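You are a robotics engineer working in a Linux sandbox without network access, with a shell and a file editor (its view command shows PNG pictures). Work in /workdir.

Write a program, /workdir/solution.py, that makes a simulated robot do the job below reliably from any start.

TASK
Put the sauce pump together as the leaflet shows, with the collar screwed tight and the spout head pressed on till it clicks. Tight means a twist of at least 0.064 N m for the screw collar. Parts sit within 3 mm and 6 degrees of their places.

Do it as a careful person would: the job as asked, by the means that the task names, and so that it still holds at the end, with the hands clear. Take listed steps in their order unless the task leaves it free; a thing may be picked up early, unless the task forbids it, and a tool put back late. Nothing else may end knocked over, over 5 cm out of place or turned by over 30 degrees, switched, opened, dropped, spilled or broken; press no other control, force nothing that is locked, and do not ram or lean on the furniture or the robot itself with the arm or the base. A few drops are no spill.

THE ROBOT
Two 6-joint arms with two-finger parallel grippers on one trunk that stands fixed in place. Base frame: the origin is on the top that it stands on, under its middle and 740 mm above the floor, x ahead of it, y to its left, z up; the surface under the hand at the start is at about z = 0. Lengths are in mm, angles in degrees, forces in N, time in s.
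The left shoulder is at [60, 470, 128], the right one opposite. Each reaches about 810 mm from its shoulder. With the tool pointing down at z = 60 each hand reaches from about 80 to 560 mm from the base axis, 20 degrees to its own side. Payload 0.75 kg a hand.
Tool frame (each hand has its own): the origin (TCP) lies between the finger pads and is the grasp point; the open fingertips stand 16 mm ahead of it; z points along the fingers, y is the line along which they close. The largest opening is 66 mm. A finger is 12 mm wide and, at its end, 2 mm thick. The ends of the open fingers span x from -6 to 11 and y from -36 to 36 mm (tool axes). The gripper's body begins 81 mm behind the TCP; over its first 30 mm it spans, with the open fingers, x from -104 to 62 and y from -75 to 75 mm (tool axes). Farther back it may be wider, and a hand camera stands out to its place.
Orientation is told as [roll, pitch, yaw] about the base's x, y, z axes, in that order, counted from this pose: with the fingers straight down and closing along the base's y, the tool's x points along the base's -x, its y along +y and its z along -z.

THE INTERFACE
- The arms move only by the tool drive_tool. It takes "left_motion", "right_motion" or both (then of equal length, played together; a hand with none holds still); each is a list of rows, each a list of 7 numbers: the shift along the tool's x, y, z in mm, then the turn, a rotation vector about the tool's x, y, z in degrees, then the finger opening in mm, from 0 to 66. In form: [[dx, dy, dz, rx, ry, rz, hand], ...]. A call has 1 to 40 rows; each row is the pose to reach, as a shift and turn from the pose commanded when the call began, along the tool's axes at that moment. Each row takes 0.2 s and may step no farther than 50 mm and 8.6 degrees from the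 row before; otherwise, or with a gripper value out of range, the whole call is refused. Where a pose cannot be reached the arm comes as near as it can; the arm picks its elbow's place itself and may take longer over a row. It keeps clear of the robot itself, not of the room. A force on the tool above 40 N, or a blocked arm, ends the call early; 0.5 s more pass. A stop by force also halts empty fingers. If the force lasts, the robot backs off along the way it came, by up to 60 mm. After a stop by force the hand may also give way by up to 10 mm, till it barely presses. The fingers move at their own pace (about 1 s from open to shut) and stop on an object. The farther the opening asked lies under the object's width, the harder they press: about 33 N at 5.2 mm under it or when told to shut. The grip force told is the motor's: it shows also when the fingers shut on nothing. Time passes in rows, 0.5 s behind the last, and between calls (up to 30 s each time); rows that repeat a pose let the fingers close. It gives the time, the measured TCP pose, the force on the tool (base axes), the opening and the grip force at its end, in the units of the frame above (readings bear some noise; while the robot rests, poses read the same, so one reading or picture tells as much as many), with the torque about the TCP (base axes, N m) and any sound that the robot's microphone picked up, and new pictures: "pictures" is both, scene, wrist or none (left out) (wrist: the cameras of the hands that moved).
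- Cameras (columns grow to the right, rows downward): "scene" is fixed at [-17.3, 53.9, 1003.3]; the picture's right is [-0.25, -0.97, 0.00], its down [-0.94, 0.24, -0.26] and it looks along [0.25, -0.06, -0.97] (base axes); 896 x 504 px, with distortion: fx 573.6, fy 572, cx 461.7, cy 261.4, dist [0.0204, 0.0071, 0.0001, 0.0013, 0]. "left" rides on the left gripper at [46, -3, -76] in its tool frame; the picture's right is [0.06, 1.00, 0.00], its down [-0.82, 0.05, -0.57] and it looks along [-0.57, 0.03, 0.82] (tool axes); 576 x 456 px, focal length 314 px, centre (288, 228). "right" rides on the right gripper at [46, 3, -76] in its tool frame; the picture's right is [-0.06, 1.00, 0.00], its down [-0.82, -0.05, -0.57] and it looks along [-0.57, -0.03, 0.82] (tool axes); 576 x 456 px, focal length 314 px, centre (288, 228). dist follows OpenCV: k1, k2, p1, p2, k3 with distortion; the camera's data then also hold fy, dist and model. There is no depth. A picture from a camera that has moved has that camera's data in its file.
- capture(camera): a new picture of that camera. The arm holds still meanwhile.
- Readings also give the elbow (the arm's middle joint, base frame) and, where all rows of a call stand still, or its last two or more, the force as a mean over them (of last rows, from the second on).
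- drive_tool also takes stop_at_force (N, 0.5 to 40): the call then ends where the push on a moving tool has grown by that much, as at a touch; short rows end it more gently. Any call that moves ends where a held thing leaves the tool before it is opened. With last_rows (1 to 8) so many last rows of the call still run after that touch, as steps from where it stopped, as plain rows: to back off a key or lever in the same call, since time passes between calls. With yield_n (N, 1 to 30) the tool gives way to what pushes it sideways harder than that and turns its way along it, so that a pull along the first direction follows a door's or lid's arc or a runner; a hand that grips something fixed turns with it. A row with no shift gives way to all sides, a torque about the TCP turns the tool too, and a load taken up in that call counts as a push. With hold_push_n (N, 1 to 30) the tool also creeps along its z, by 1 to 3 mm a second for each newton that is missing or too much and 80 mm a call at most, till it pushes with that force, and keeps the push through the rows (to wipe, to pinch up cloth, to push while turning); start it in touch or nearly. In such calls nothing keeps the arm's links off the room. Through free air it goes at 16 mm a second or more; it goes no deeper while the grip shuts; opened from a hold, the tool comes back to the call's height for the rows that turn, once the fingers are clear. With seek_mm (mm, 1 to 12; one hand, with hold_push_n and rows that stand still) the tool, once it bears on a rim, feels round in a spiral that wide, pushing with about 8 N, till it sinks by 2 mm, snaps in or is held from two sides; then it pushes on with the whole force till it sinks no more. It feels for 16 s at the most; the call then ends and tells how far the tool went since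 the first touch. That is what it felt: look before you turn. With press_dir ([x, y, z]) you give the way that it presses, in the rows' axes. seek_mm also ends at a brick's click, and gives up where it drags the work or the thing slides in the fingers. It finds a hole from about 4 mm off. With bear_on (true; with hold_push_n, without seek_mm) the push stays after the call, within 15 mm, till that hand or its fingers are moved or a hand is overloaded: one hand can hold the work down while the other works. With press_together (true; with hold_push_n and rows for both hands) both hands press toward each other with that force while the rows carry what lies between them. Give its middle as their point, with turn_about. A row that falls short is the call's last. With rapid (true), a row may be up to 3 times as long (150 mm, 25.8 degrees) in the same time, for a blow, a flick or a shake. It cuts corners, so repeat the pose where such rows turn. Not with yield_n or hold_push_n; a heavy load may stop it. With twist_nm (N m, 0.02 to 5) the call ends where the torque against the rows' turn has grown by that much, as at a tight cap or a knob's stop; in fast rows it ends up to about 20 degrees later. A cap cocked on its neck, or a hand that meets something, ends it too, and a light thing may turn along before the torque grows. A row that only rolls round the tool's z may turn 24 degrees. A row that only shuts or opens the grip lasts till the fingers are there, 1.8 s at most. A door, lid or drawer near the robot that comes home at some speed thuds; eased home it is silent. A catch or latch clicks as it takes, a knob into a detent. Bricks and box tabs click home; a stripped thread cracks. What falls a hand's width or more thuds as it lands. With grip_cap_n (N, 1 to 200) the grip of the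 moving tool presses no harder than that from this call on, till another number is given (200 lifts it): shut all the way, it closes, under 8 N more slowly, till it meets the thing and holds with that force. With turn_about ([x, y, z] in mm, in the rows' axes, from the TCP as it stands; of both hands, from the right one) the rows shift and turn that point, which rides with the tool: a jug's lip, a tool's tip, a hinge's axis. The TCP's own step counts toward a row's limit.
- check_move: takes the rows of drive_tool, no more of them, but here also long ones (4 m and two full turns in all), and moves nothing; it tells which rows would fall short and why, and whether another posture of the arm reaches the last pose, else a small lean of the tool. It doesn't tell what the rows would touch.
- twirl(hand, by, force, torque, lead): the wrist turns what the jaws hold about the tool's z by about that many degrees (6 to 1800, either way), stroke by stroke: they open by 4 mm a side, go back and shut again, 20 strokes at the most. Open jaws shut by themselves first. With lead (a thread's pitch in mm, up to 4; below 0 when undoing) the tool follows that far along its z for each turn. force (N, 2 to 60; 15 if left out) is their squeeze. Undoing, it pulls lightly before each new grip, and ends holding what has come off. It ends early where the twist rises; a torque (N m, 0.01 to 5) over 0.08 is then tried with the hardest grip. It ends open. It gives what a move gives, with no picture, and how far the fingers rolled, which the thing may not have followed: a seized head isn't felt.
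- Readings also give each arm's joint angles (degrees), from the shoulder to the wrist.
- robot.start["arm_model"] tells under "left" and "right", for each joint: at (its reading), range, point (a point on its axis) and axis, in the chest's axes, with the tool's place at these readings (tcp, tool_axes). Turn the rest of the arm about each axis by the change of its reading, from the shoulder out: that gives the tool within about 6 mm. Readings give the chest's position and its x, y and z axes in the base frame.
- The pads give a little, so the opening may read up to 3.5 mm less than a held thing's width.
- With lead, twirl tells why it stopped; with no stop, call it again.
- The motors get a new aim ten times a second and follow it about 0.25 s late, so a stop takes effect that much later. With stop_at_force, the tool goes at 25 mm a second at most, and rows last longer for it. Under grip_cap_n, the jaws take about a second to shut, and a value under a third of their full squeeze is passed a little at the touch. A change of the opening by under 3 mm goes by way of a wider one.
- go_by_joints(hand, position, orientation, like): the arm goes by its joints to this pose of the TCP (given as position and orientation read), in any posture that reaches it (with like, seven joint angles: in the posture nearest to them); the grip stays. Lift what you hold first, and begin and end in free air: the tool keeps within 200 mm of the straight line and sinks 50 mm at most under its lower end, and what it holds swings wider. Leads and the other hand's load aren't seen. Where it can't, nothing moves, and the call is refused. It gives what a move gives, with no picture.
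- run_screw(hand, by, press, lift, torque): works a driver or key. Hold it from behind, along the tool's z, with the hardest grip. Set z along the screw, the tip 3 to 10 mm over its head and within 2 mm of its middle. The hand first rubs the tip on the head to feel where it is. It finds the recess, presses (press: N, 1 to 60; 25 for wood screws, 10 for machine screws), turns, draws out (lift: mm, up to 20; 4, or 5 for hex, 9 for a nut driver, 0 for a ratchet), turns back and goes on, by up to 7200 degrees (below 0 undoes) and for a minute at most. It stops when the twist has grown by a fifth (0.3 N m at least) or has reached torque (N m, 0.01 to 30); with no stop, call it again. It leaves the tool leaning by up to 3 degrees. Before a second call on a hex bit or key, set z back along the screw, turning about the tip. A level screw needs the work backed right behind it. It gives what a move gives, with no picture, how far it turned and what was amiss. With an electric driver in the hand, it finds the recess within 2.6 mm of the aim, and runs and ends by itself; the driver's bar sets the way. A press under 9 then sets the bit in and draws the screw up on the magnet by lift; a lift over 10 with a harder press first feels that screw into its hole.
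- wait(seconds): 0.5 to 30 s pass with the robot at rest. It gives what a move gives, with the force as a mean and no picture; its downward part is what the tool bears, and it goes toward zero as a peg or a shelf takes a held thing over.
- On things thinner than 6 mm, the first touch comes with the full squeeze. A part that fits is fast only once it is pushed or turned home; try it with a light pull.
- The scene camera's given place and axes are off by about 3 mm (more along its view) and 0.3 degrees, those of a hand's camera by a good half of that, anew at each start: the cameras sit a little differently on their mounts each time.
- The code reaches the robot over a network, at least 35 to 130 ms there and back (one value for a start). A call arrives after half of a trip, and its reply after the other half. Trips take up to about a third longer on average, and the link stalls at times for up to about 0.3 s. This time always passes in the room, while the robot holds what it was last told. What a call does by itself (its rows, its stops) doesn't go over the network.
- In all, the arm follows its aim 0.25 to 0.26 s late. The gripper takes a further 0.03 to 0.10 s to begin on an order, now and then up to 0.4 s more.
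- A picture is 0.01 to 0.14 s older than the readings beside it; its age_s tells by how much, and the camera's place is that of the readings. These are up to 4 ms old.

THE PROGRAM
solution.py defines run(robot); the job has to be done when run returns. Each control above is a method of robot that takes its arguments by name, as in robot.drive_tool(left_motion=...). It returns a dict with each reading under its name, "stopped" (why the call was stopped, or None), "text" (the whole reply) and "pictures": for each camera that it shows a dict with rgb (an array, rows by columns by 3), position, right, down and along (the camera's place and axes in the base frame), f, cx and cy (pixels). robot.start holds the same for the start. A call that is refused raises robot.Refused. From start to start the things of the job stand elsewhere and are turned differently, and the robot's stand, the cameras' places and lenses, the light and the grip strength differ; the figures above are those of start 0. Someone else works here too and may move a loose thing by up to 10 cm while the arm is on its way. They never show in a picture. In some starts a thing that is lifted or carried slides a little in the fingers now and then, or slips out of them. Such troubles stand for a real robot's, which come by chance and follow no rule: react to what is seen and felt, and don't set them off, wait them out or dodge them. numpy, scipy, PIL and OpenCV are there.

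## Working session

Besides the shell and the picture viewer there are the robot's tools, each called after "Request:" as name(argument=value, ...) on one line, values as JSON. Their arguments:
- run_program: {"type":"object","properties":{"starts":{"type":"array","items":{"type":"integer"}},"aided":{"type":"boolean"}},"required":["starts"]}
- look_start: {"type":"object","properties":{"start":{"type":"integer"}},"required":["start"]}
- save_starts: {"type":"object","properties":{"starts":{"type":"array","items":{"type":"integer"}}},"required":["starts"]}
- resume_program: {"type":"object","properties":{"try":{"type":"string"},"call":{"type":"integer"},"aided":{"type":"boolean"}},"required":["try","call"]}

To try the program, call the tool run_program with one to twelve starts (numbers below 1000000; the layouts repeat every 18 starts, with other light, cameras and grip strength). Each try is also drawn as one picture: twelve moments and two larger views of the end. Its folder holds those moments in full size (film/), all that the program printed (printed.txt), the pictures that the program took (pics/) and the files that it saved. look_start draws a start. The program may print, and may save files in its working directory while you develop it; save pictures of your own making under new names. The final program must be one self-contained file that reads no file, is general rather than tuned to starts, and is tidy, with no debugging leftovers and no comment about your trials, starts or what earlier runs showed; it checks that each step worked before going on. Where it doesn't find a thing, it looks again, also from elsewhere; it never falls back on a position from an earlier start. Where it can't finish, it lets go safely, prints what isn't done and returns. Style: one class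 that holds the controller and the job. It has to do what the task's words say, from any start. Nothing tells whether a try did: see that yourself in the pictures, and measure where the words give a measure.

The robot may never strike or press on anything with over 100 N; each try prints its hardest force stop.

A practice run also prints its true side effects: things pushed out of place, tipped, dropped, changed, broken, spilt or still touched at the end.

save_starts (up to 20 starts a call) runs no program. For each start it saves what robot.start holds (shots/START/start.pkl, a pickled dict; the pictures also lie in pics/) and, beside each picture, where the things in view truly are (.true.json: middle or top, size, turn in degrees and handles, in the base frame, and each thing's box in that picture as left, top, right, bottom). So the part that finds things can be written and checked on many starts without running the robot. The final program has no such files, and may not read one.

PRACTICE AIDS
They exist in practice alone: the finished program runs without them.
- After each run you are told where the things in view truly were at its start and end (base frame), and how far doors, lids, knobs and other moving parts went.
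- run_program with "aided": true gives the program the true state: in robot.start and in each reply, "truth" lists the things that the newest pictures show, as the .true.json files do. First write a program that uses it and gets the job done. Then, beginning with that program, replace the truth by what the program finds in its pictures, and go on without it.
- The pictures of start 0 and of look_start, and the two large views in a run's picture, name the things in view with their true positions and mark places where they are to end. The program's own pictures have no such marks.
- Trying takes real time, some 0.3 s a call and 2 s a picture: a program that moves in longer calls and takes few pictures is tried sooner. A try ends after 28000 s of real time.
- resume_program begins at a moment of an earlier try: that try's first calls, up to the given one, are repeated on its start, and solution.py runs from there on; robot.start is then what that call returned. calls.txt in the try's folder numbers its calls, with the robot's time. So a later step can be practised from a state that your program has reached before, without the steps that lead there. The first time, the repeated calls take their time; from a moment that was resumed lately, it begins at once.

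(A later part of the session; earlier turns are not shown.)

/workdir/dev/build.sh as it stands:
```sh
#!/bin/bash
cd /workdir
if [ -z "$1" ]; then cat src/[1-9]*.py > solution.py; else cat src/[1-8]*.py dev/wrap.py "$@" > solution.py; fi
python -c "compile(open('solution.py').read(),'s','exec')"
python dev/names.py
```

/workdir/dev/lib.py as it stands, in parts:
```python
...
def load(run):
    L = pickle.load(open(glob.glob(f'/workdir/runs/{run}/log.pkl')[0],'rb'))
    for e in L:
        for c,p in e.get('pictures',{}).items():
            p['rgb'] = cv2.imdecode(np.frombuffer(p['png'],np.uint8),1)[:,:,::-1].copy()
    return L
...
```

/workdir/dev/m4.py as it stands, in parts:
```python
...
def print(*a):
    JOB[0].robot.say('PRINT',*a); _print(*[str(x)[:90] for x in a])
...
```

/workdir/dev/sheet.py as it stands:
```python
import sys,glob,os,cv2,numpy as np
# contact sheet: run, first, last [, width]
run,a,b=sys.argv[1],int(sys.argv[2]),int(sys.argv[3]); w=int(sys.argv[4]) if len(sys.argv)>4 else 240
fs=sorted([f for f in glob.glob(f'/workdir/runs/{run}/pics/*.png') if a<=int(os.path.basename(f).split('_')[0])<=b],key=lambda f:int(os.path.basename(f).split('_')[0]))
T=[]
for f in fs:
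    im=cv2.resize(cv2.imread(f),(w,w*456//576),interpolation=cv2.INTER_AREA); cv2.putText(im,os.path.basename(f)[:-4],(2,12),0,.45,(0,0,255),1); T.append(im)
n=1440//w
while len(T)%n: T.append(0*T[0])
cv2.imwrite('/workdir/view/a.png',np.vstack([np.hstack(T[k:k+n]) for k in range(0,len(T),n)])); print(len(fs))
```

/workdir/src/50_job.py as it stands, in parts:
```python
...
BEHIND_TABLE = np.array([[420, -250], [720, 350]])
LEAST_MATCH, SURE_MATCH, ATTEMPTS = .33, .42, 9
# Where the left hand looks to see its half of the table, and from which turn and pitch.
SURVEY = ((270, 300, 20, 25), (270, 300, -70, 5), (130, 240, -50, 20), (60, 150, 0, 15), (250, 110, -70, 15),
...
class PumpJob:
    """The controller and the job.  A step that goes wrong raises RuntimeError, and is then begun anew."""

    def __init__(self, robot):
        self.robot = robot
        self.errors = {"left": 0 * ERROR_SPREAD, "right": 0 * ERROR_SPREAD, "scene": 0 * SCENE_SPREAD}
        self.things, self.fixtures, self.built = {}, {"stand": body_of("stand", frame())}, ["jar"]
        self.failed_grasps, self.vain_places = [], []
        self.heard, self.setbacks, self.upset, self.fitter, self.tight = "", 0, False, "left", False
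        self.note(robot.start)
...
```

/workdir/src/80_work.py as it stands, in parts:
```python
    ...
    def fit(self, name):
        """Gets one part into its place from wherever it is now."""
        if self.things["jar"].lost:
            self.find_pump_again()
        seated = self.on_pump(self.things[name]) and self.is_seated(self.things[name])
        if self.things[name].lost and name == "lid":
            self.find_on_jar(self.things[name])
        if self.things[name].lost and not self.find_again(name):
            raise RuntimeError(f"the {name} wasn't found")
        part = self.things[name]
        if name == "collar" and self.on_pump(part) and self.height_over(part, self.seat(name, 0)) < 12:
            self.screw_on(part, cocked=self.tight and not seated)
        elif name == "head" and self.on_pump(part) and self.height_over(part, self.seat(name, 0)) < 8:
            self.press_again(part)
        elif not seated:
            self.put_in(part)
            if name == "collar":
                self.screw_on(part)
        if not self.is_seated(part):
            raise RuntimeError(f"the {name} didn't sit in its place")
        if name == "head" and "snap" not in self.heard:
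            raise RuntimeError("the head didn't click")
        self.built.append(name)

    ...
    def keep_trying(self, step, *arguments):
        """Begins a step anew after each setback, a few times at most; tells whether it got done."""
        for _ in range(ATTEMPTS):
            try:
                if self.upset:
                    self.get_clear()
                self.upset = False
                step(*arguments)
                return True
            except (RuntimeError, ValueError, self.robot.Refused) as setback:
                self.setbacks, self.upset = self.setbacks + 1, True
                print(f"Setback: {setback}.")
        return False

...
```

View /workdir/view/a.png

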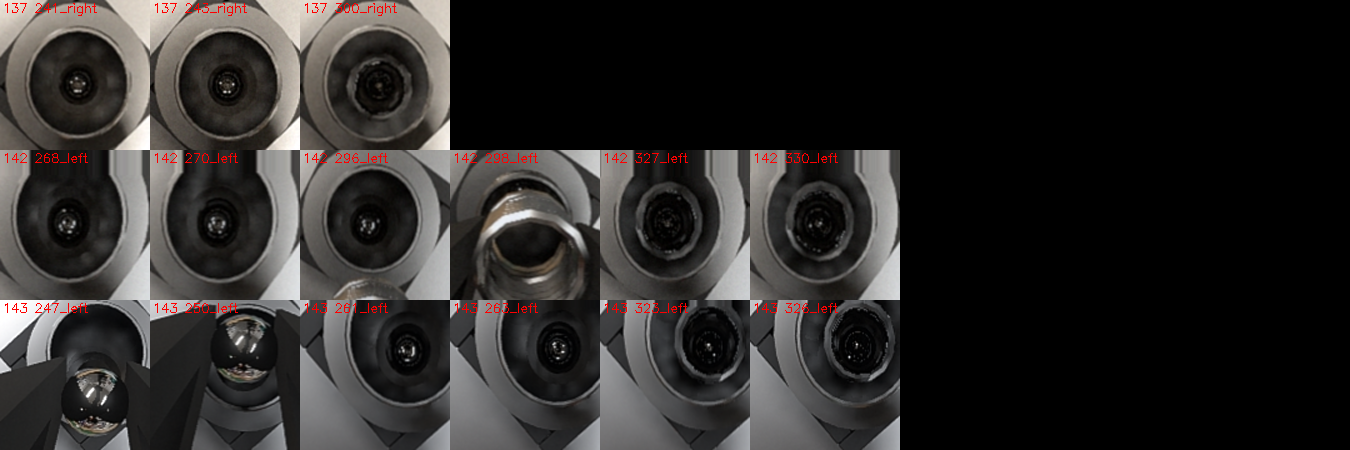

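```bash
cd /workdir && python - <<'E'
p='src/80_work.py'; s=open(p).read()
def rep(old,new):
    global s
    assert s.count(old)==1,old; s=s.replace(old,new)
rep('''            raise RuntimeError(f"the {name} wasn't found")
''','''            raise LookupError(f"the {name} wasn't found")
''')
rep('''        for _ in range(ATTEMPTS):
            try:
''','''        vain_searches = 0
        for _ in range(ATTEMPTS):
            try:
''')
rep('''            except (RuntimeError, ValueError, self.robot.Refused) as setback:
                self.setbacks, self.upset = self.setbacks + 1, True
                print(f"Setback: {setback}.")
''','''            except (RuntimeError, LookupError, ValueError, self.robot.Refused) as setback:
                self.setbacks, self.upset = self.setbacks + 1, True
                print(f"Setback: {setback}.")
                vain_searches += isinstance(setback, LookupError)
                if vain_searches == SEARCHES:
                    break
''')
open(p,'w').write(s)
p='src/50_job.py'; s=open(p).read()
rep("LEAST_MATCH, SURE_MATCH, ATTEMPTS = .33, .42, 9\n","LEAST_MATCH, SURE_MATCH, ATTEMPTS, SEARCHES = .33, .42, 9, 3\n")
rep('A step that goes wrong raises RuntimeError, and is then begun anew.','A step that goes wrong raises an error, and is then begun anew.')
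open(p,'w').write(s)
E
bash dev/build.sh; awk 'length>120' solution.py; cp solution.py old/solution_043.py; grep -n "open(\|pickle\|import " solution.py; tail -42 solution.py
```

```text
7:from types import SimpleNamespace as Record
9:import cv2
10:import numpy as np
11:from scipy.spatial.transform import Rotation
            elif not self.opening[hand]:
                self.grip(hand, self.gap(hand) + 14)
            here = self.tool(hand)
            if length(here[:3, 3] - PARK[hand][:3, 3]) > 50:
                self.move(hand, *self.climb(hand, here, here[2, 3] + 30)[1:2], pace=10)
                self.reset_aim(hand)

    def keep_trying(self, step, *arguments):
        """Begins a step anew after each setback, a few times at most; tells whether it got done."""
        vain_searches = 0
        for _ in range(ATTEMPTS):
            try:
                if self.upset:
                    self.get_clear()
                self.upset = False
                step(*arguments)
                return True
            except (RuntimeError, LookupError, ValueError, self.robot.Refused) as setback:
                self.setbacks, self.upset = self.setbacks + 1, True
                print(f"Setback: {setback}.")
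                vain_searches += isinstance(setback, LookupError)
                if vain_searches == SEARCHES:
                    break
        return False

    def let_go(self):
        for hand in SIDE:
            if self.held(hand):
                self.put_aside(self.held(hand))
            self.park(hand)

    def work(self):
        done = self.keep_trying(self.get_to_know_table) and all(self.keep_trying(self.fit, name) for name in FITS)
        self.keep_trying(self.let_go)
        if done:
            print("The pump is put together.")
        else:
            print("Not fitted:", ", ".join(name for name in FITS if name not in self.built))


def run(robot):
    PumpJob(robot).work()
```

Request:
run_program(starts=[148,149,150,151,152,153,154,155,156,157])

```text
start 148: the program ran to its end; ended at 951 s after 551 calls; force stops 0; side effects: none; picture: runs/043_start148/film.png
truly, at the start (base frame, mm): sauce jar middle [315.0, 164.0, 43.0], turned -180.0 degrees; pump lid middle [270.0, 340.0, 19.0], turned 2.0 degrees; pump barrel middle [385.0, 40.0, 51.0], turned -68.0 degrees; valve ball middle [441.0, 11.0, 8.0], turned 176.0 degrees; pump spring middle [70.0, -73.0, 18.0], turned -112.0 degrees; plunger middle [484.0, -208.0, 43.0], turned -73.0 degrees; screw collar middle [290.0, 69.0, 9.0], turned -177.0 degrees; spout head middle [86.0, -227.0, 17.0], turned -5.0 degrees; green parts tray middle [300.0, -120.0, 8.0], turned -90.0 degrees; green lid tray middle [270.0, 340.0, 5.0], turned -88.0 degrees; sauce pump leaflet middle [600.0, 100.0, 133.0], turned -90.0 degrees; teal t-shirt middle [382.0, 583.0, 44.0], its own corners (two of the hem, then the upper outer ends) [[288.0, 575.0, 3.0], [392.0, 601.0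, 2.0], [301.0, 454.0, 12.0], [313.0, 642.0, 1.0]], the middle of its top edge [492.0, 551.0, 5.0], 12% lying open; glass cloth middle [577.0, -257.0, 27.0], its own corners [[539.0, -300.0, 1.0], [548.0, -386.0, 6.0], [612.0, -285.0, 1.0], [522.0, -140.0, 11.0]], 17% lying open
truly, at the end (base frame, mm): sauce jar middle [315.0, 164.0, 43.0], turned -180.0 degrees; pump lid middle [316.0, 164.0, 92.0], turned -1.0 degrees; pump barrel middle [316.0, 164.0, 75.0], turned -4.0 degrees; plunger middle [316.0, 164.0, 131.0], turned 12.0 degrees; screw collar middle [316.0, 164.0, 122.0], turned 179.0 degrees; spout head middle [317.0, 191.0, 176.0], turned 180.0 degrees; teal t-shirt middle [382.0, 583.0, 44.0], its own corners (two of the hem, then the upper outer ends) [[288.0, 575.0, 3.0], [392.0, 601.0, 2.0], [301.0, 454.0, 12.0], [313.0, 642.0, 1.0]], the middle of its top edge [492.0, 551.0, 5.0], 12% lying open; green lid tray middle [270.0, 340.0, 5.0], turned -88.0 degrees; glass cloth middle [577.0, -257.0, 27.0], its own corners [[539.0, -300.0, 1.0], [548.0, -386.0, 6.0], [612.0, -285.0, 1.0], [522.0, -140.0, 11.0]], 17% lying open; green parts tray middle [300.0, -120.0, 8.0], turned -90.0 degrees
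The pump is put together.

start 149: the program ran to its end; ended at 1094 s after 615 calls; force stops 0; side effects: none; picture: runs/043_start149/film.png
truly, at the start (base frame, mm): sauce jar middle [292.0, 97.0, 43.0], turned 7.0 degrees; pump lid middle [273.0, 322.0, 19.0], turned 1.0 degrees; pump barrel middle [457.0, -120.0, 51.0], turned 19.0 degrees; valve ball middle [114.0, -221.0, 8.0], turned -177.0 degrees; pump spring middle [395.0, -139.0, 22.0], turned 116.0 degrees; plunger middle [430.0, 56.0, 43.0], turned -103.0 degrees; screw collar middle [442.0, -258.0, 9.0], turned 53.0 degrees; spout head middle [220.0, -80.0, 21.0], turned -178.0 degrees; green parts tray middle [300.0, -120.0, 8.0], turned -90.0 degrees; glass cloth middle [577.0, -257.0, 27.0], its own corners [[539.0, -300.0, 1.0], [548.0, -386.0, 6.0], [612.0, -285.0, 1.0], [522.0, -140.0, 11.0]], 17% lying open; green lid tray middle [273.0, 322.0, 5.0], turned -89.0 degrees; sauce pump leaflet middle [600.0, 100.0, 133.0], turned -90.0 degrees
truly, at the end (base frame, mm): sauce jar middle [292.0, 96.0, 43.0], turned 6.0 degrees; pump lid middle [292.0, 96.0, 92.0], turned 6.0 degrees; pump barrel middle [292.0, 96.0, 75.0], turned 2.0 degrees; plunger middle [291.0, 96.0, 131.0], turned -161.0 degrees; screw collar middle [292.0, 96.0, 122.0], turned 4.0 degrees; spout head middle [294.0, 69.0, 176.0], turned 6.0 degrees; teal t-shirt middle [382.0, 583.0, 44.0], its own corners (two of the hem, then the upper outer ends) [[288.0, 575.0, 3.0], [392.0, 601.0, 2.0], [301.0, 454.0, 12.0], [313.0, 642.0, 1.0]], the middle of its top edge [492.0, 551.0, 5.0], 12% lying open; green lid tray middle [273.0, 322.0, 5.0], turned -89.0 degrees; glass cloth middle [577.0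, -257.0, 27.0], its own corners [[539.0, -300.0, 1.0], [548.0, -386.0, 6.0], [612.0, -285.0, 1.0], [522.0, -140.0, 11.0]], 17% lying open; green parts tray middle [300.0, -120.0, 8.0], turned -90.0 degrees
The pump is put together.

start 150: the program ran to its end; ended at 1055 s after 586 calls; force stops 0; side effects: none; picture: runs/043_start150/film.png
truly, at the start (base frame, mm): sauce jar middle [366.0, 140.0, 43.0], turned -175.0 degrees; pump lid middle [291.0, 324.0, 19.0], turned 172.0 degrees; pump barrel middle [478.0, -222.0, 51.0], turned 112.0 degrees; valve ball middle [362.0, -204.0, 18.0], turned -176.0 degrees; pump spring middle [121.0, 127.0, 18.0], turned 18.0 degrees; plunger middle [211.0, 146.0, 43.0], turned -89.0 degrees; screw collar middle [385.0, 5.0, 9.0], turned -52.0 degrees; spout head middle [114.0, -172.0, 17.0], turned -6.0 degrees; green parts tray middle [300.0, -120.0, 8.0], turned -90.0 degrees; green lid tray middle [315.0, 327.0, 5.0], turned -89.0 degrees; sauce pump leaflet middle [600.0, 100.0, 133.0], turned -90.0 degrees; glass cloth middle [578.0, -256.0, 27.0], its own corners [[540.0, -300.0, 1.0], [548.0, -385.0, 6.0], [612.0, -285.0, 1.0], [522.0, -140.0, 11.0]], 17% lying open
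truly, at the end (base frame, mm): sauce jar middle [366.0, 139.0, 43.0], turned -175.0 degrees; pump lid middle [367.0, 139.0, 92.0], turned -175.0 degrees; pump barrel middle [367.0, 139.0, 75.0], turned -179.0 degrees; plunger middle [367.0, 139.0, 131.0], turned -149.0 degrees; screw collar middle [367.0, 139.0, 122.0], turned 9.0 degrees; spout head middle [364.0, 167.0, 176.0], turned -175.0 degrees; teal t-shirt middle [382.0, 583.0, 44.0], its own corners (two of the hem, then the upper outer ends) [[288.0, 575.0, 3.0], [392.0, 601.0, 2.0], [301.0, 454.0, 12.0], [313.0, 642.0, 1.0]], the middle of its top edge [492.0, 551.0, 5.0], 12% lying open; green lid tray middle [315.0, 327.0, 5.0], turned -89.0 degrees; glass cloth middle [578.0, -256.0, 27.0], its own corners [[540.0, -300.0, 1.0], [548.0, -385.0, 6.0], [612.0, -285.0, 1.0], [522.0, -140.0, 11.0]], 17% lying open; green parts tray middle [300.0, -120.0, 8.0], turned -90.0 degrees
Setback: the head wasn't where it had been.
The pump is put together.

start 151: the program ran to its end; ended at 1152 s after 624 calls; force stops 0; side effects: none; picture: runs/043_start151/film.png
truly, at the start (base frame, mm): sauce jar middle [274.0, 117.0, 43.0], turned 88.0 degrees; pump lid middle [321.0, 327.0, 19.0], turned -4.0 degrees; pump barrel middle [127.0, -217.0, 51.0], turned -83.0 degrees; valve ball middle [376.0, 200.0, 8.0], turned -116.0 degrees; pump spring middle [280.0, -273.0, 18.0], turned 48.0 degrees; plunger middle [424.0, 115.0, 43.0], turned -136.0 degrees; screw collar middle [303.0, -64.0, 13.0], turned -86.0 degrees; spout head middle [400.0, -270.0, 17.0], turned 80.0 degrees; green parts tray middle [300.0, -120.0, 8.0], turned -90.0 degrees; sauce pump leaflet middle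 [614.0, 105.0, 133.0], turned -90.0 degrees; glass cloth middle [577.0, -257.0, 27.0], its own corners [[539.0, -300.0, 1.0], [548.0, -386.0, 6.0], [612.0, -285.0, 1.0], [522.0, -140.0, 11.0]], 17% lying open; green lid tray middle [321.0, 327.0, 5.0], turned -94.0 degrees
truly, at the end (base frame, mm): sauce jar middle [274.0, 117.0, 43.0], turned 88.0 degrees; pump lid middle [274.0, 116.0, 92.0], turned -93.0 degrees; pump barrel middle [274.0, 116.0, 75.0], turned -96.0 degrees; plunger middle [275.0, 117.0, 131.0], turned -172.0 degrees; screw collar middle [274.0, 116.0, 122.0], turned -61.0 degrees; spout head middle [302.0, 115.0, 176.0], turned 87.0 degrees; teal t-shirt middle [382.0, 583.0, 44.0], its own corners (two of the hem, then the upper outer ends) [[288.0, 575.0, 3.0], [392.0, 601.0, 2.0], [301.0, 454.0, 12.0], [313.0, 642.0, 1.0]], the middle of its top edge [492.0, 551.0, 5.0], 12% lying open; green lid tray middle [321.0, 327.0, 5.0], turned -94.0 degrees; detergent capsule middle [121.0, -722.0, 296.0], turned 180.0 degrees; glass cloth middle [577.0, -257.0, 27.0], its own corners [[539.0, -300.0, 1.0], [548.0, -386.0, 6.0], [612.0, -285.0, 1.0], [522.0, -140.0, 11.0]], 17% lying open; green parts tray middle [300.0, -120.0, 8.0], turned -90.0 degrees; box of nitrile gloves middle [480.0, -800.0, 241.0], turned 90.0 degrees; detergent capsule middle [-33.0, -722.0, 296.0], turned -179.0 degrees
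The pump is put together.

start 152: the program ran to its end; ended at 1115 s after 638 calls; force stops 0; side effects: none; picture: runs/043_start152/film.png
truly, at the start (base frame, mm): sauce jar middle [348.0, 77.0, 43.0], turned 161.0 degrees; pump lid middle [322.0, 320.0, 19.0], turned -2.0 degrees; pump barrel middle [313.0, -132.0, 55.0], turned -57.0 degrees; valve ball middle [246.0, 241.0, 18.0], turned -80.0 degrees; pump spring middle [83.0, -73.0, 18.0], turned -18.0 degrees; plunger middle [323.0, -268.0, 43.0], turned -174.0 degrees; screw collar middle [493.0, -170.0, 9.0], turned -103.0 degrees; spout head middle [159.0, -202.0, 17.0], turned -179.0 degrees; sauce pump leaflet middle [600.0, 100.0, 133.0], turned -90.0 degrees; green parts tray middle [300.0, -120.0, 8.0], turned -90.0 degrees; green lid tray middle [322.0, 320.0, 5.0], turned -92.0 degrees; glass cloth middle [577.0, -257.0, 27.0], its own corners [[539.0, -300.0, 1.0], [548.0, -386.0, 6.0], [612.0, -285.0, 1.0], [522.0, -140.0, 11.0]], 17% lying open
truly, at the end (base frame, mm): sauce jar middle [350.0, 76.0, 43.0], turned 161.0 degrees; pump lid middle [349.0, 76.0, 92.0], turned -19.0 degrees; pump barrel middle [349.0, 76.0, 75.0], turned -112.0 degrees; plunger middle [349.0, 76.0, 131.0], turned -169.0 degrees; screw collar middle [349.0, 76.0, 122.0], turned -157.0 degrees; spout head middle [358.0, 102.0, 177.0], turned 161.0 degrees; teal t-shirt middle [382.0, 583.0, 44.0], its own corners (two of the hem, then the upper outer ends) [[288.0, 575.0, 3.0], [392.0, 601.0, 2.0], [301.0, 454.0, 12.0], [313.0, 642.0, 1.0]], the middle of its top edge [492.0, 551.0, 5.0], 12% lying open; green lid tray middle [322.0, 320.0, 5.0], turned -92.0 degrees; detergent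 capsule middle [121.0, -722.0, 296.0], turned 180.0 degrees; box of nitrile gloves middle [480.0, -800.0, 241.0], turned 90.0 degrees; glass cloth middle [577.0, -257.0, 27.0], its own corners [[539.0, -300.0, 1.0], [548.0, -386.0, 6.0], [612.0, -285.0, 1.0], [522.0, -140.0, 11.0]], 17% lying open; green parts tray middle [300.0, -120.0, 8.0], turned -90.0 degrees; detergent capsule middle [-33.0, -722.0, 296.0], turned -179.0 degrees
The pump is put together.

start 153: the program ran to its end; ended at 1030 s after 566 calls; force stops 0; side effects: none; picture: runs/043_start153/film.png
truly, at the start (base frame, mm): sauce jar middle [317.0, 17.0, 43.0], turned 138.0 degrees; pump lid middle [227.0, 232.0, 19.0], turned 3.0 degrees; pump barrel middle [361.0, -181.0, 55.0], turned -131.0 degrees; valve ball middle [144.0, -137.0, 18.0], turned 37.0 degrees; pump spring middle [242.0, -121.0, 18.0], turned -119.0 degrees; plunger middle [178.0, -261.0, 47.0], turned -144.0 degrees; screw collar middle [69.0, -328.0, 9.0], turned 146.0 degrees; spout head middle [359.0, -327.0, 17.0], turned -174.0 degrees; teal t-shirt middle [332.0, 483.0, 44.0], its own corners (two of the hem, then the upper outer ends) [[238.0, 475.0, 3.0], [342.0, 501.0, 2.0], [251.0, 354.0, 12.0], [263.0, 542.0, 1.0]], the middle of its top edge [442.0, 451.0, 5.0], 12% lying open; green parts tray middle [250.0, -220.0, 8.0], turned -90.0 degrees; glass cloth middle [528.0, -356.0, 27.0], its own corners [[490.0, -400.0, 1.0], [498.0, -485.0, 6.0], [562.0, -385.0, 1.0], [472.0, -240.0, 11.0]], 17% lying open; green lid tray middle [227.0, 232.0, 5.0], turned -87.0 degrees
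truly, at the end (base frame, mm): sauce jar middle [317.0, 18.0, 43.0], turned 138.0 degrees; pump lid middle [317.0, 19.0, 92.0], turned -42.0 degrees; pump barrel middle [317.0, 19.0, 75.0], turned -135.0 degrees; plunger middle [317.0, 20.0, 131.0], turned 139.0 degrees; screw collar middle [317.0, 19.0, 122.0], turned 135.0 degrees; spout head middle [336.0, 40.0, 176.0], turned 138.0 degrees; teal t-shirt middle [332.0, 483.0, 44.0], its own corners (two of the hem, then the upper outer ends) [[238.0, 475.0, 3.0], [342.0, 501.0, 2.0], [251.0, 354.0, 12.0], [263.0, 542.0, 1.0]], the middle of its top edge [442.0, 451.0, 5.0], 12% lying open; glass cloth middle [528.0, -356.0, 27.0], its own corners [[490.0, -400.0, 1.0], [498.0, -485.0, 6.0], [562.0, -385.0, 1.0], [472.0, -240.0, 11.0]], 17% lying open; green parts tray middle [250.0, -220.0, 8.0], turned -90.0 degrees; green lid tray middle [227.0, 232.0, 5.0], turned -87.0 degrees; detergent capsule middle [71.0, -822.0, 296.0], turned 180.0 degrees
Setback: stopped in row 6 (left hand): the held thing left the tool; the commanded pose is now the measured one.
The pump is put together.

start 154: the program ran to its end; ended at 1084 s after 618 calls; force stops 0; side effects: none; picture: runs/043_start154/film.png
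truly, at the start (base frame, mm): sauce jar middle [245.0, 110.0, 43.0], turned 97.0 degrees; pump lid middle [313.0, 327.0, 19.0], turned -6.0 degrees; pump barrel middle [447.0, 52.0, 51.0], turned 102.0 degrees; valve ball middle [391.0, 6.0, 8.0], turned -111.0 degrees; pump spring middle [451.0, -252.0, 18.0], turned -158.0 degrees; plunger middle [407.0, -101.0, 47.0], turned -77.0 degrees; screw collar middle [331.0, -88.0, 13.0], turned -27.0 degrees; spout head middle [135.0, -136.0, 17.0], turned 143.0 degrees; green parts tray middle [306.0, -124.0, 8.0], turned -89.0 degrees; glass cloth middle [577.0, -257.0, 27.0], its own corners [[539.0, -300.0, 1.0], [548.0, -386.0, 6.0], [612.0, -285.0, 1.0], [522.0, -140.0, 11.0]], 17% lying open; green lid tray middle [313.0, 327.0, 5.0], turned -96.0 degrees; sauce pump leaflet middle [609.0, 102.0, 133.0], turned -89.0 degrees
truly, at the end (base frame, mm): sauce jar middle [247.0, 108.0, 43.0], turned 95.0 degrees; pump lid middle [247.0, 107.0, 92.0], turned -86.0 degrees; pump barrel middle [247.0, 107.0, 75.0], turned 91.0 degrees; plunger middle [247.0, 107.0, 131.0], turned -106.0 degrees; screw collar middle [247.0, 107.0, 122.0], turned 13.0 degrees; spout head middle [275.0, 108.0, 176.0], turned 94.0 degrees; teal t-shirt middle [382.0, 583.0, 44.0], its own corners (two of the hem, then the upper outer ends) [[288.0, 575.0, 3.0], [392.0, 601.0, 2.0], [301.0, 454.0, 12.0], [313.0, 642.0, 1.0]], the middle of its top edge [492.0, 551.0, 5.0], 12% lying open; green lid tray middle [313.0, 327.0, 5.0], turned -96.0 degrees; glass cloth middle [577.0, -257.0, 27.0], its own corners [[539.0, -300.0, 1.0], [548.0, -386.0, 6.0], [612.0, -285.0, 1.0], [522.0, -140.0, 11.0]], 17% lying open; green parts tray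 middle [306.0, -124.0, 8.0], turned -89.0 degrees
The pump is put together.

start 155: the program ran to its end; ended at 971 s after 535 calls; force stops 0; side effects: none; picture: runs/043_start155/film.png
truly, at the start (base frame, mm): sauce jar middle [191.0, 65.0, 43.0], turned -87.0 degrees; pump lid middle [220.0, 286.0, 19.0], turned 4.0 degrees; pump barrel middle [347.0, -239.0, 51.0], turned -32.0 degrees; valve ball middle [263.0, -146.0, 12.0], turned -179.0 degrees; pump spring middle [75.0, -284.0, 18.0], turned 3.0 degrees; plunger middle [196.0, -71.0, 43.0], turned 178.0 degrees; screw collar middle [166.0, -180.0, 13.0], turned 74.0 degrees; spout head middle [279.0, -339.0, 17.0], turned 28.0 degrees; teal t-shirt middle [282.0, 533.0, 44.0], its own corners (two of the hem, then the upper outer ends) [[188.0, 525.0, 3.0], [292.0, 551.0, 2.0], [201.0, 404.0, 12.0], [213.0, 592.0, 1.0]], the middle of its top edge [392.0, 501.0, 5.0], 12% lying open; glass cloth middle [478.0, -306.0, 27.0], its own corners [[440.0, -350.0, 1.0], [448.0, -436.0, 6.0], [512.0, -335.0, 1.0], [422.0, -190.0, 11.0]], 17% lying open; green lid tray middle [220.0, 286.0, 5.0], turned -86.0 degrees; box of nitrile gloves middle [380.0, -850.0, 241.0], turned 90.0 degrees; box of nitrile gloves middle [520.0, -850.0, 241.0], turned 90.0 degrees; green parts tray middle [200.0, -170.0, 8.0], turned -90.0 degrees
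truly, at the end (base frame, mm): sauce jar middle [192.0, 64.0, 43.0], turned -89.0 degrees; pump lid middle [192.0, 64.0, 92.0], turned -89.0 degrees; pump barrel middle [192.0, 64.0, 75.0], turned -2.0 degrees; plunger middle [192.0, 64.0, 131.0], turned -156.0 degrees; screw collar middle [192.0, 64.0, 122.0], turned -19.0 degrees; spout head middle [165.0, 64.0, 176.0], turned -89.0 degrees; teal t-shirt middle [282.0, 533.0, 44.0], its own corners (two of the hem, then the upper outer ends) [[188.0, 525.0, 3.0], [292.0, 551.0, 2.0], [201.0, 404.0, 12.0], [213.0, 592.0, 1.0]], the middle of its top edge [392.0, 501.0, 5.0], 12% lying open; green lid tray middle [220.0, 286.0, 5.0], turned -86.0 degrees; glass cloth middle [478.0, -306.0, 27.0], its own corners [[440.0, -350.0, 1.0], [448.0, -436.0, 6.0], [512.0, -335.0, 1.0], [422.0, -190.0, 11.0]], 17% lying open; green parts tray middle [200.0, -170.0, 8.0], turned -90.0 degrees; box of nitrile gloves middle [380.0, -850.0, 241.0], turned 90.0 degrees; detergent capsule middle [21.0, -772.0, 296.0], turned 180.0 degrees
The pump is put together.

start 156: the program ran to its end; ended at 967 s after 521 calls; force stops 0; side effects: none; picture: runs/043_start156/film.png
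truly, at the start (base frame, mm): sauce jar middle [202.0, 99.0, 43.0], turned -52.0 degrees; pump lid middle [175.0, 315.0, 19.0], turned 3.0 degrees; pump barrel middle [54.0, -248.0, 51.0], turned 98.0 degrees; valve ball middle [345.0, 163.0, 8.0], turned 112.0 degrees; pump spring middle [366.0, -95.0, 18.0], turned -166.0 degrees; plunger middle [345.0, -43.0, 43.0], turned 169.0 degrees; screw collar middle [229.0, -250.0, 9.0], turned -54.0 degrees; spout head middle [186.0, -84.0, 21.0], turned -120.0 degrees; teal t-shirt middle [282.0, 583.0, 44.0], its own corners (two of the hem, then the upper outer ends) [[188.0, 575.0, 3.0], [292.0, 601.0, 2.0], [201.0, 454.0, 12.0], [213.0, 642.0, 1.0]], the middle of its top edge [392.0, 551.0, 5.0], 12% lying open; glass cloth middle [478.0, -256.0, 27.0], its own corners [[440.0, -300.0, 1.0], [448.0, -386.0, 6.0], [512.0, -285.0, 1.0], [422.0, -140.0, 11.0]], 17% lying open; green lid tray middle [175.0, 315.0, 5.0], turned -87.0 degrees; green parts tray middle [200.0, -120.0, 8.0], turned -90.0 degrees; box of nitrile gloves middle [380.0, -800.0, 241.0], turned 90.0 degrees
truly, at the end (base frame, mm): sauce jar middle [204.0, 96.0, 43.0], turned -54.0 degrees; pump lid middle [204.0, 95.0, 92.0], turned -54.0 degrees; pump barrel middle [204.0, 95.0, 75.0], turned 33.0 degrees; plunger middle [205.0, 95.0, 131.0], turned 142.0 degrees; screw collar middle [204.0, 95.0, 122.0], turned -152.0 degrees; spout head middle [182.0, 79.0, 176.0], turned -54.0 degrees; teal t-shirt middle [282.0, 583.0, 44.0], its own corners (two of the hem, then the upper outer ends) [[188.0, 575.0, 3.0], [292.0, 601.0, 2.0], [201.0, 454.0, 12.0], [213.0, 642.0, 1.0]], the middle of its top edge [392.0, 551.0, 5.0], 12% lying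 open; green lid tray middle [175.0, 315.0, 5.0], turned -87.0 degrees; glass cloth middle [478.0, -256.0, 27.0], its own corners [[440.0, -300.0, 1.0], [448.0, -386.0, 6.0], [512.0, -285.0, 1.0], [422.0, -140.0, 11.0]], 17% lying open; sauce pump leaflet middle [509.0, 134.0, 133.0], turned -92.0 degrees; green parts tray middle [200.0, -120.0, 8.0], turned -90.0 degrees
The pump is put together.

start 157: the program ran to its end; ended at 1322 s after 741 calls; force stops 0; side effects: none; picture: runs/043_start157/film.png
truly, at the start (base frame, mm): sauce jar middle [237.0, 98.0, 43.0], turned -96.0 degrees; pump lid middle [246.0, 338.0, 19.0], turned 0.0 degrees; pump barrel middle [374.0, 28.0, 51.0], turned -120.0 degrees; valve ball middle [87.0, -164.0, 8.0], turned 30.0 degrees; pump spring middle [310.0, -52.0, 22.0], turned 176.0 degrees; plunger middle [385.0, 192.0, 43.0], turned 80.0 degrees; screw collar middle [230.0, -313.0, 9.0], turned -161.0 degrees; spout head middle [224.0, -275.0, 17.0], turned 80.0 degrees; green parts tray middle [250.0, -120.0, 8.0], turned -90.0 degrees; sauce pump leaflet middle [549.0, 119.0, 133.0], turned -89.0 degrees; glass cloth middle [527.0, -257.0, 27.0], its own corners [[489.0, -300.0, 1.0], [498.0, -386.0, 6.0], [562.0, -285.0, 1.0], [472.0, -140.0, 11.0]], 17% lying open; green lid tray middle [246.0, 338.0, 5.0], turned -90.0 degrees
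truly, at the end (base frame, mm): sauce jar middle [239.0, 94.0, 43.0], turned -98.0 degrees; pump lid middle [240.0, 93.0, 92.0], turned -98.0 degrees; pump barrel middle [240.0, 93.0, 75.0], turned 169.0 degrees; plunger middle [240.0, 94.0, 131.0], turned 38.0 degrees; screw collar middle [240.0, 93.0, 122.0], turned 169.0 degrees; spout head middle [213.0, 98.0, 176.0], turned -99.0 degrees; teal t-shirt middle [332.0, 583.0, 44.0], its own corners (two of the hem, then the upper outer ends) [[238.0, 575.0, 3.0], [342.0, 601.0, 2.0], [251.0, 454.0, 12.0], [263.0, 642.0, 1.0]], the middle of its top edge [442.0, 551.0, 5.0], 12% lying open; green lid tray middle [246.0, 338.0, 5.0], turned -90.0 degrees; detergent capsule middle [71.0, -722.0, 296.0], turned 180.0 degrees; glass cloth middle [527.0, -257.0, 27.0], its own corners [[489.0, -300.0, 1.0], [498.0, -386.0, 6.0], [562.0, -285.0, 1.0], [472.0, -140.0, 11.0]], 17% lying open; green parts tray middle [250.0, -120.0, 8.0], turned -90.0 degrees; sauce pump leaflet middle [549.0, 119.0, 133.0], turned -89.0 degrees
Setback: the collar wasn't where it had been.
The pump is put together.
```

```bash
cd /workdir && export OMP_NUM_THREADS=1; cmp solution.py old/solution_043.py && cmp solution.py runs/043_start148/solution.py && echo same; cat > dev/v2.py <<'E'
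import glob,json,os,numpy as np,cv2
rows=[]
P={148:(316,164),149:(292,96),150:(367,139),151:(274,116),152:(349,76),153:(317,19),154:(247,107),155:(192,64),156:(204,95),157:(240,93)}
for s,xy in P.items():
    fs=[f for f in sorted(glob.glob(f'runs/043_start{s}/pics/*.png'),key=lambda f:int(os.path.basename(f).split('_')[0])) if 'scene' not in f]; T=[]
    def crop(f,pt,half):
        j=json.load(open(f[:-4]+'.json')); d=np.array(pt)-j['position']; z=d@j['along']; u,v=d@j['right']/z*j['f']+288,d@j['down']/z*j['f']+228
        im=cv2.resize(cv2.getRectSubPix(cv2.imread(f),(2*half,2*half),(float(u),float(v))),(140,140),interpolation=cv2.INTER_AREA); cv2.putText(im,f'{s} {os.path.basename(f)[:-4]}',(2,12),0,.42,(0,0,255),1); return im
    for f in fs[20:]:
        j=json.load(open(f[:-4]+'.json'))
        if np.linalg.norm(np.array(j['position'][:2])-xy)<30 and abs(j['position'][2]-251)<14: T.append(crop(f,[*xy,120],62))
    T=T[-8:]; rows.append(np.hstack(T+[0*T[0]]*(8-len(T))+[crop(fs[-1],[*xy,140],150)]))
cv2.imwrite('view/a.png',np.vstack(rows))
E
python dev/v2.py
```

```text
same
```

View /workdir/view/a.png

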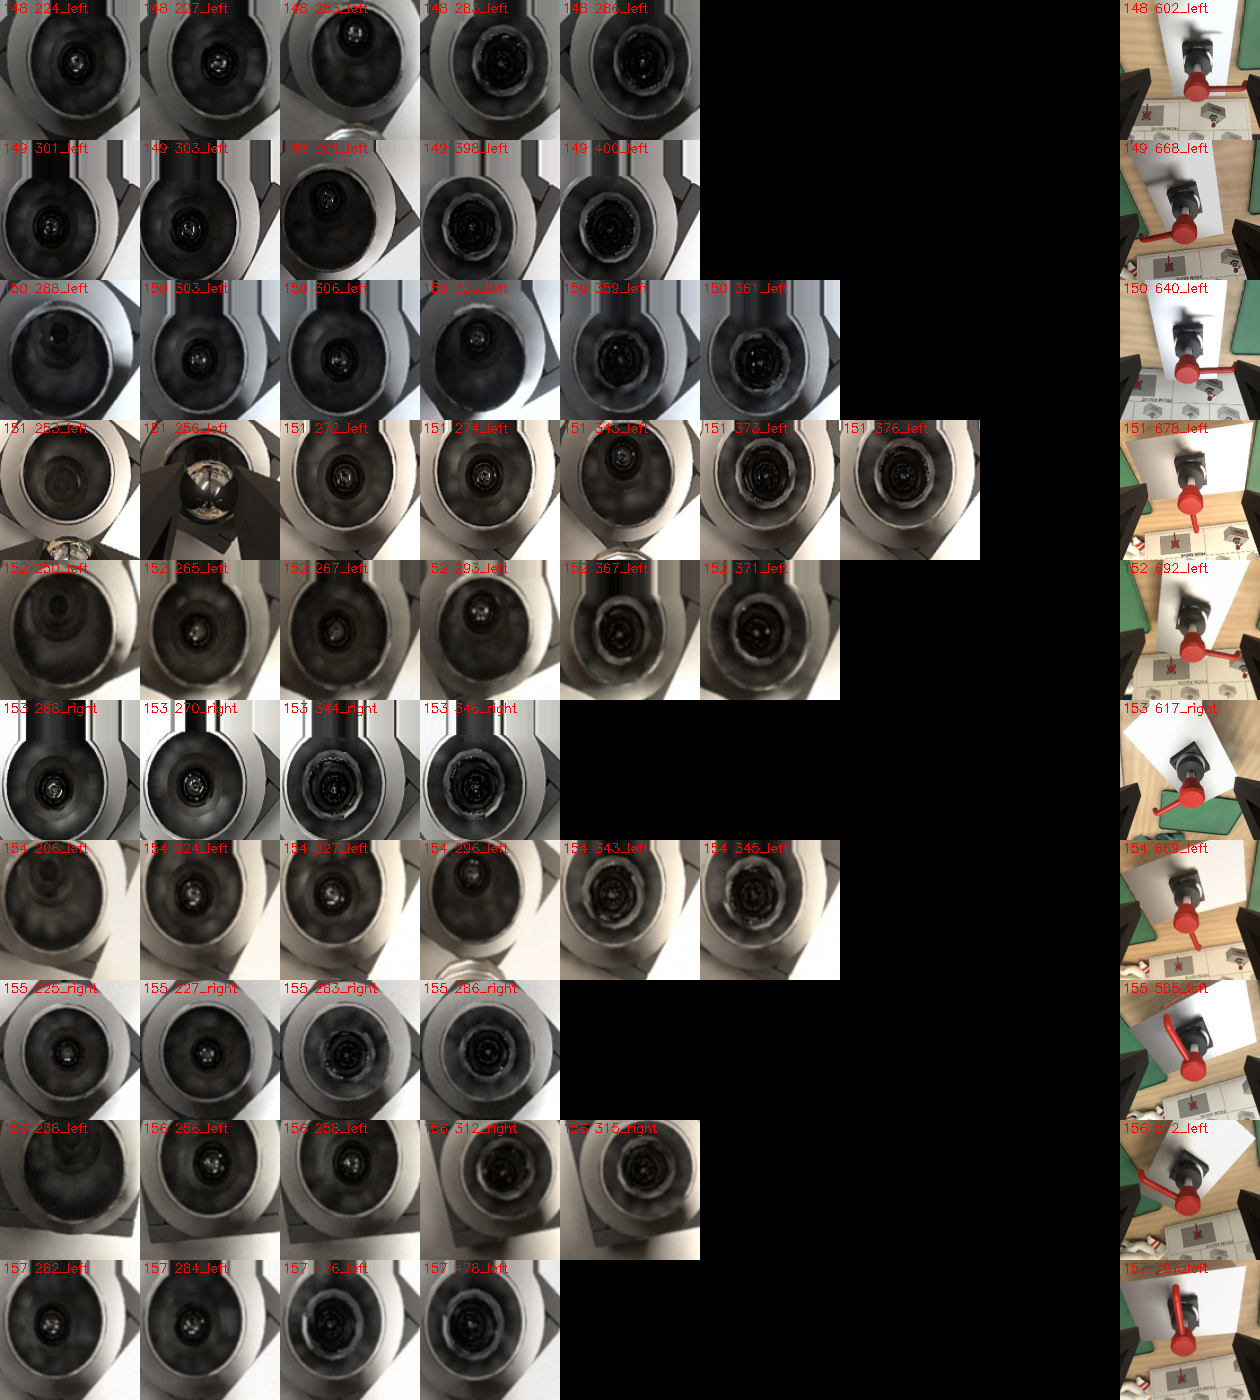

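View /workdir/runs/043_start153/film.png

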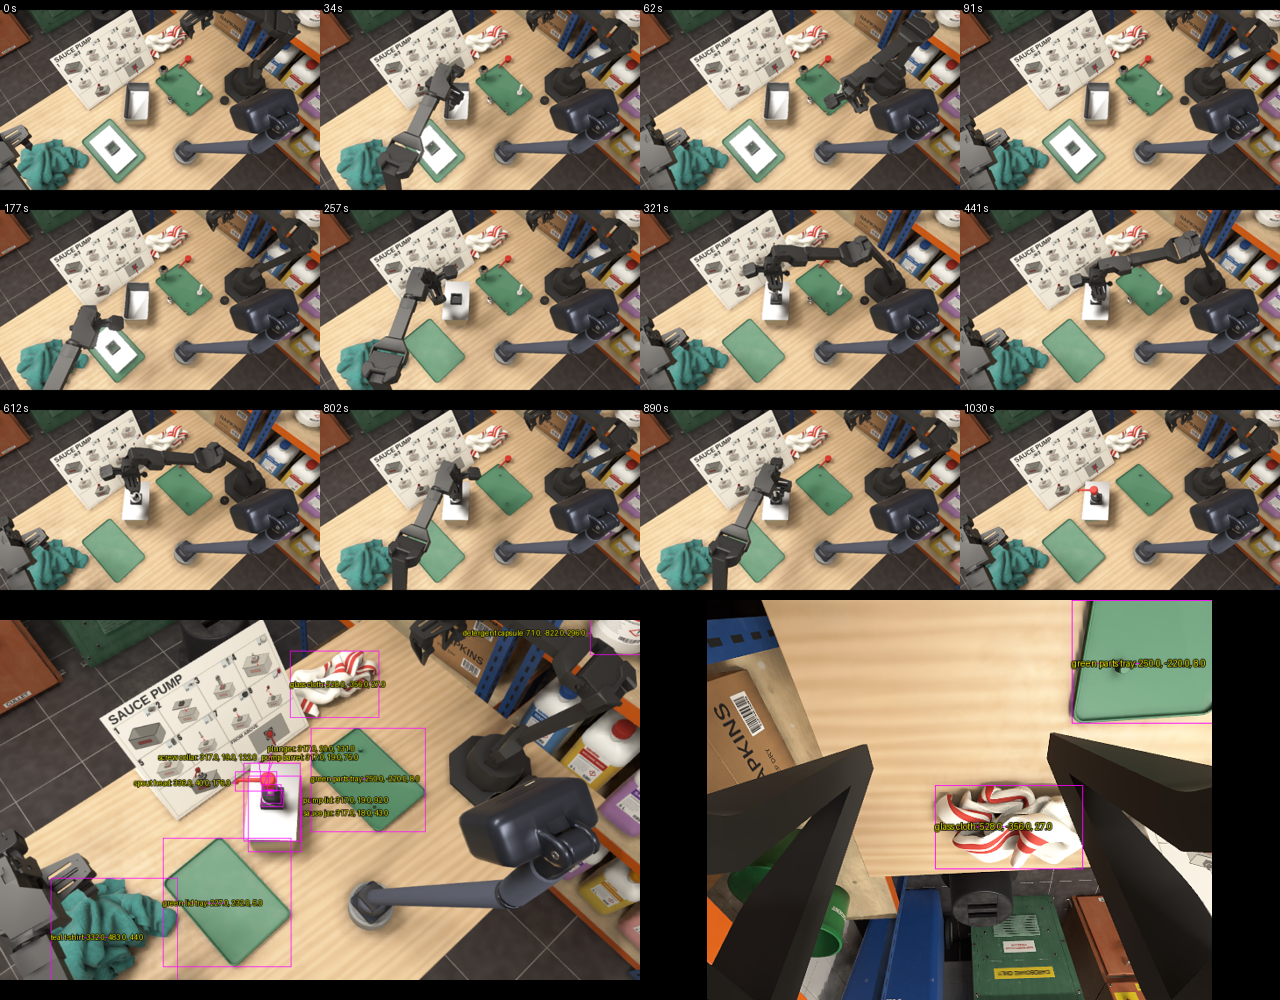

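```bash
cd /workdir && python dev/sheet.py 043_start153 58 100 240 && cp view/a.png view/b.png && python dev/sheet.py 043_start157 285 560 160
```

```text
11
28
```

View /workdir/view/b.png

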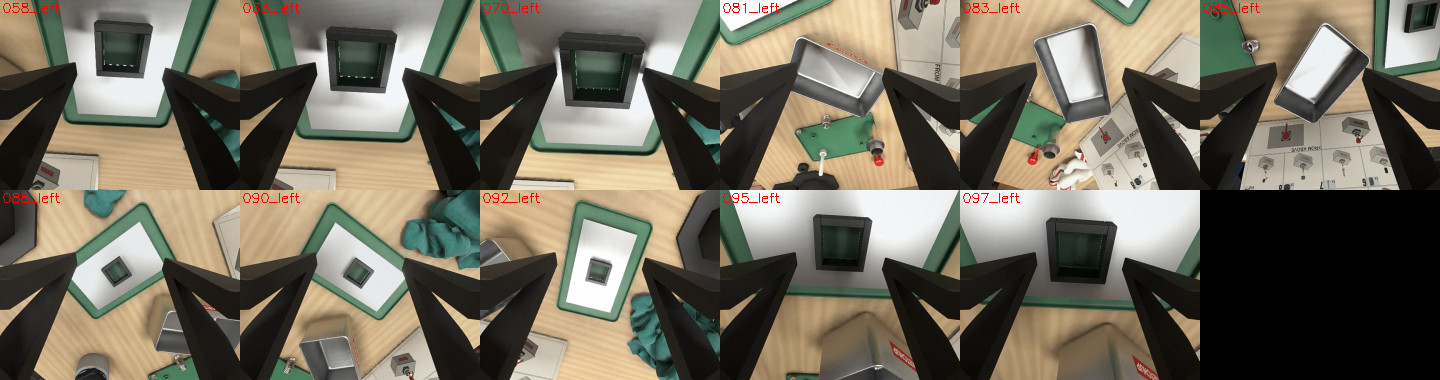

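View /workdir/view/a.png

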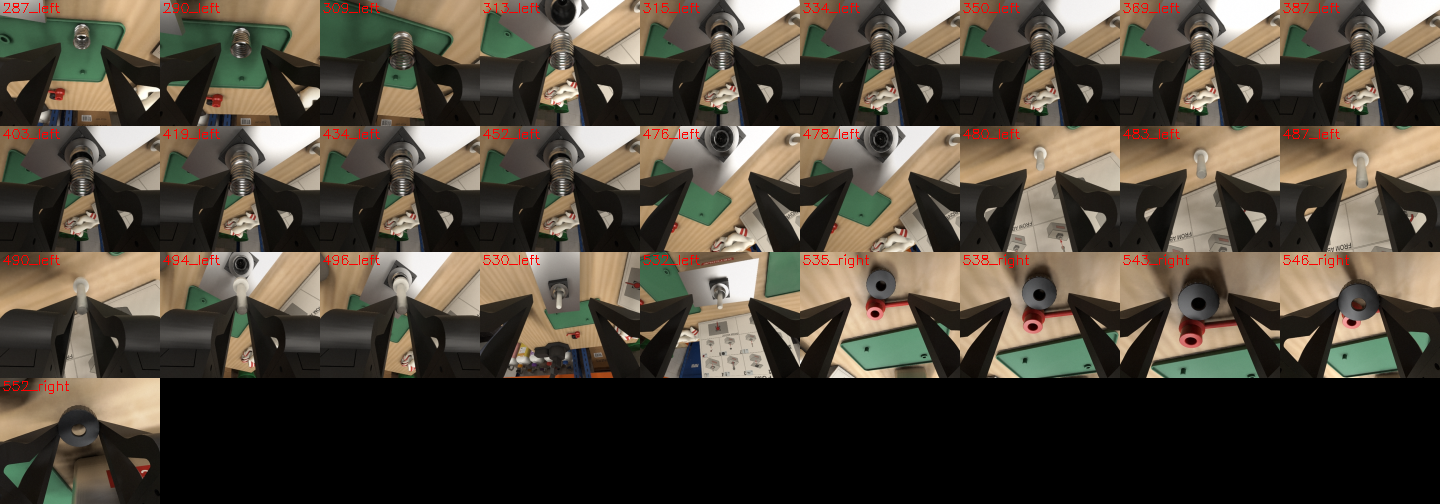

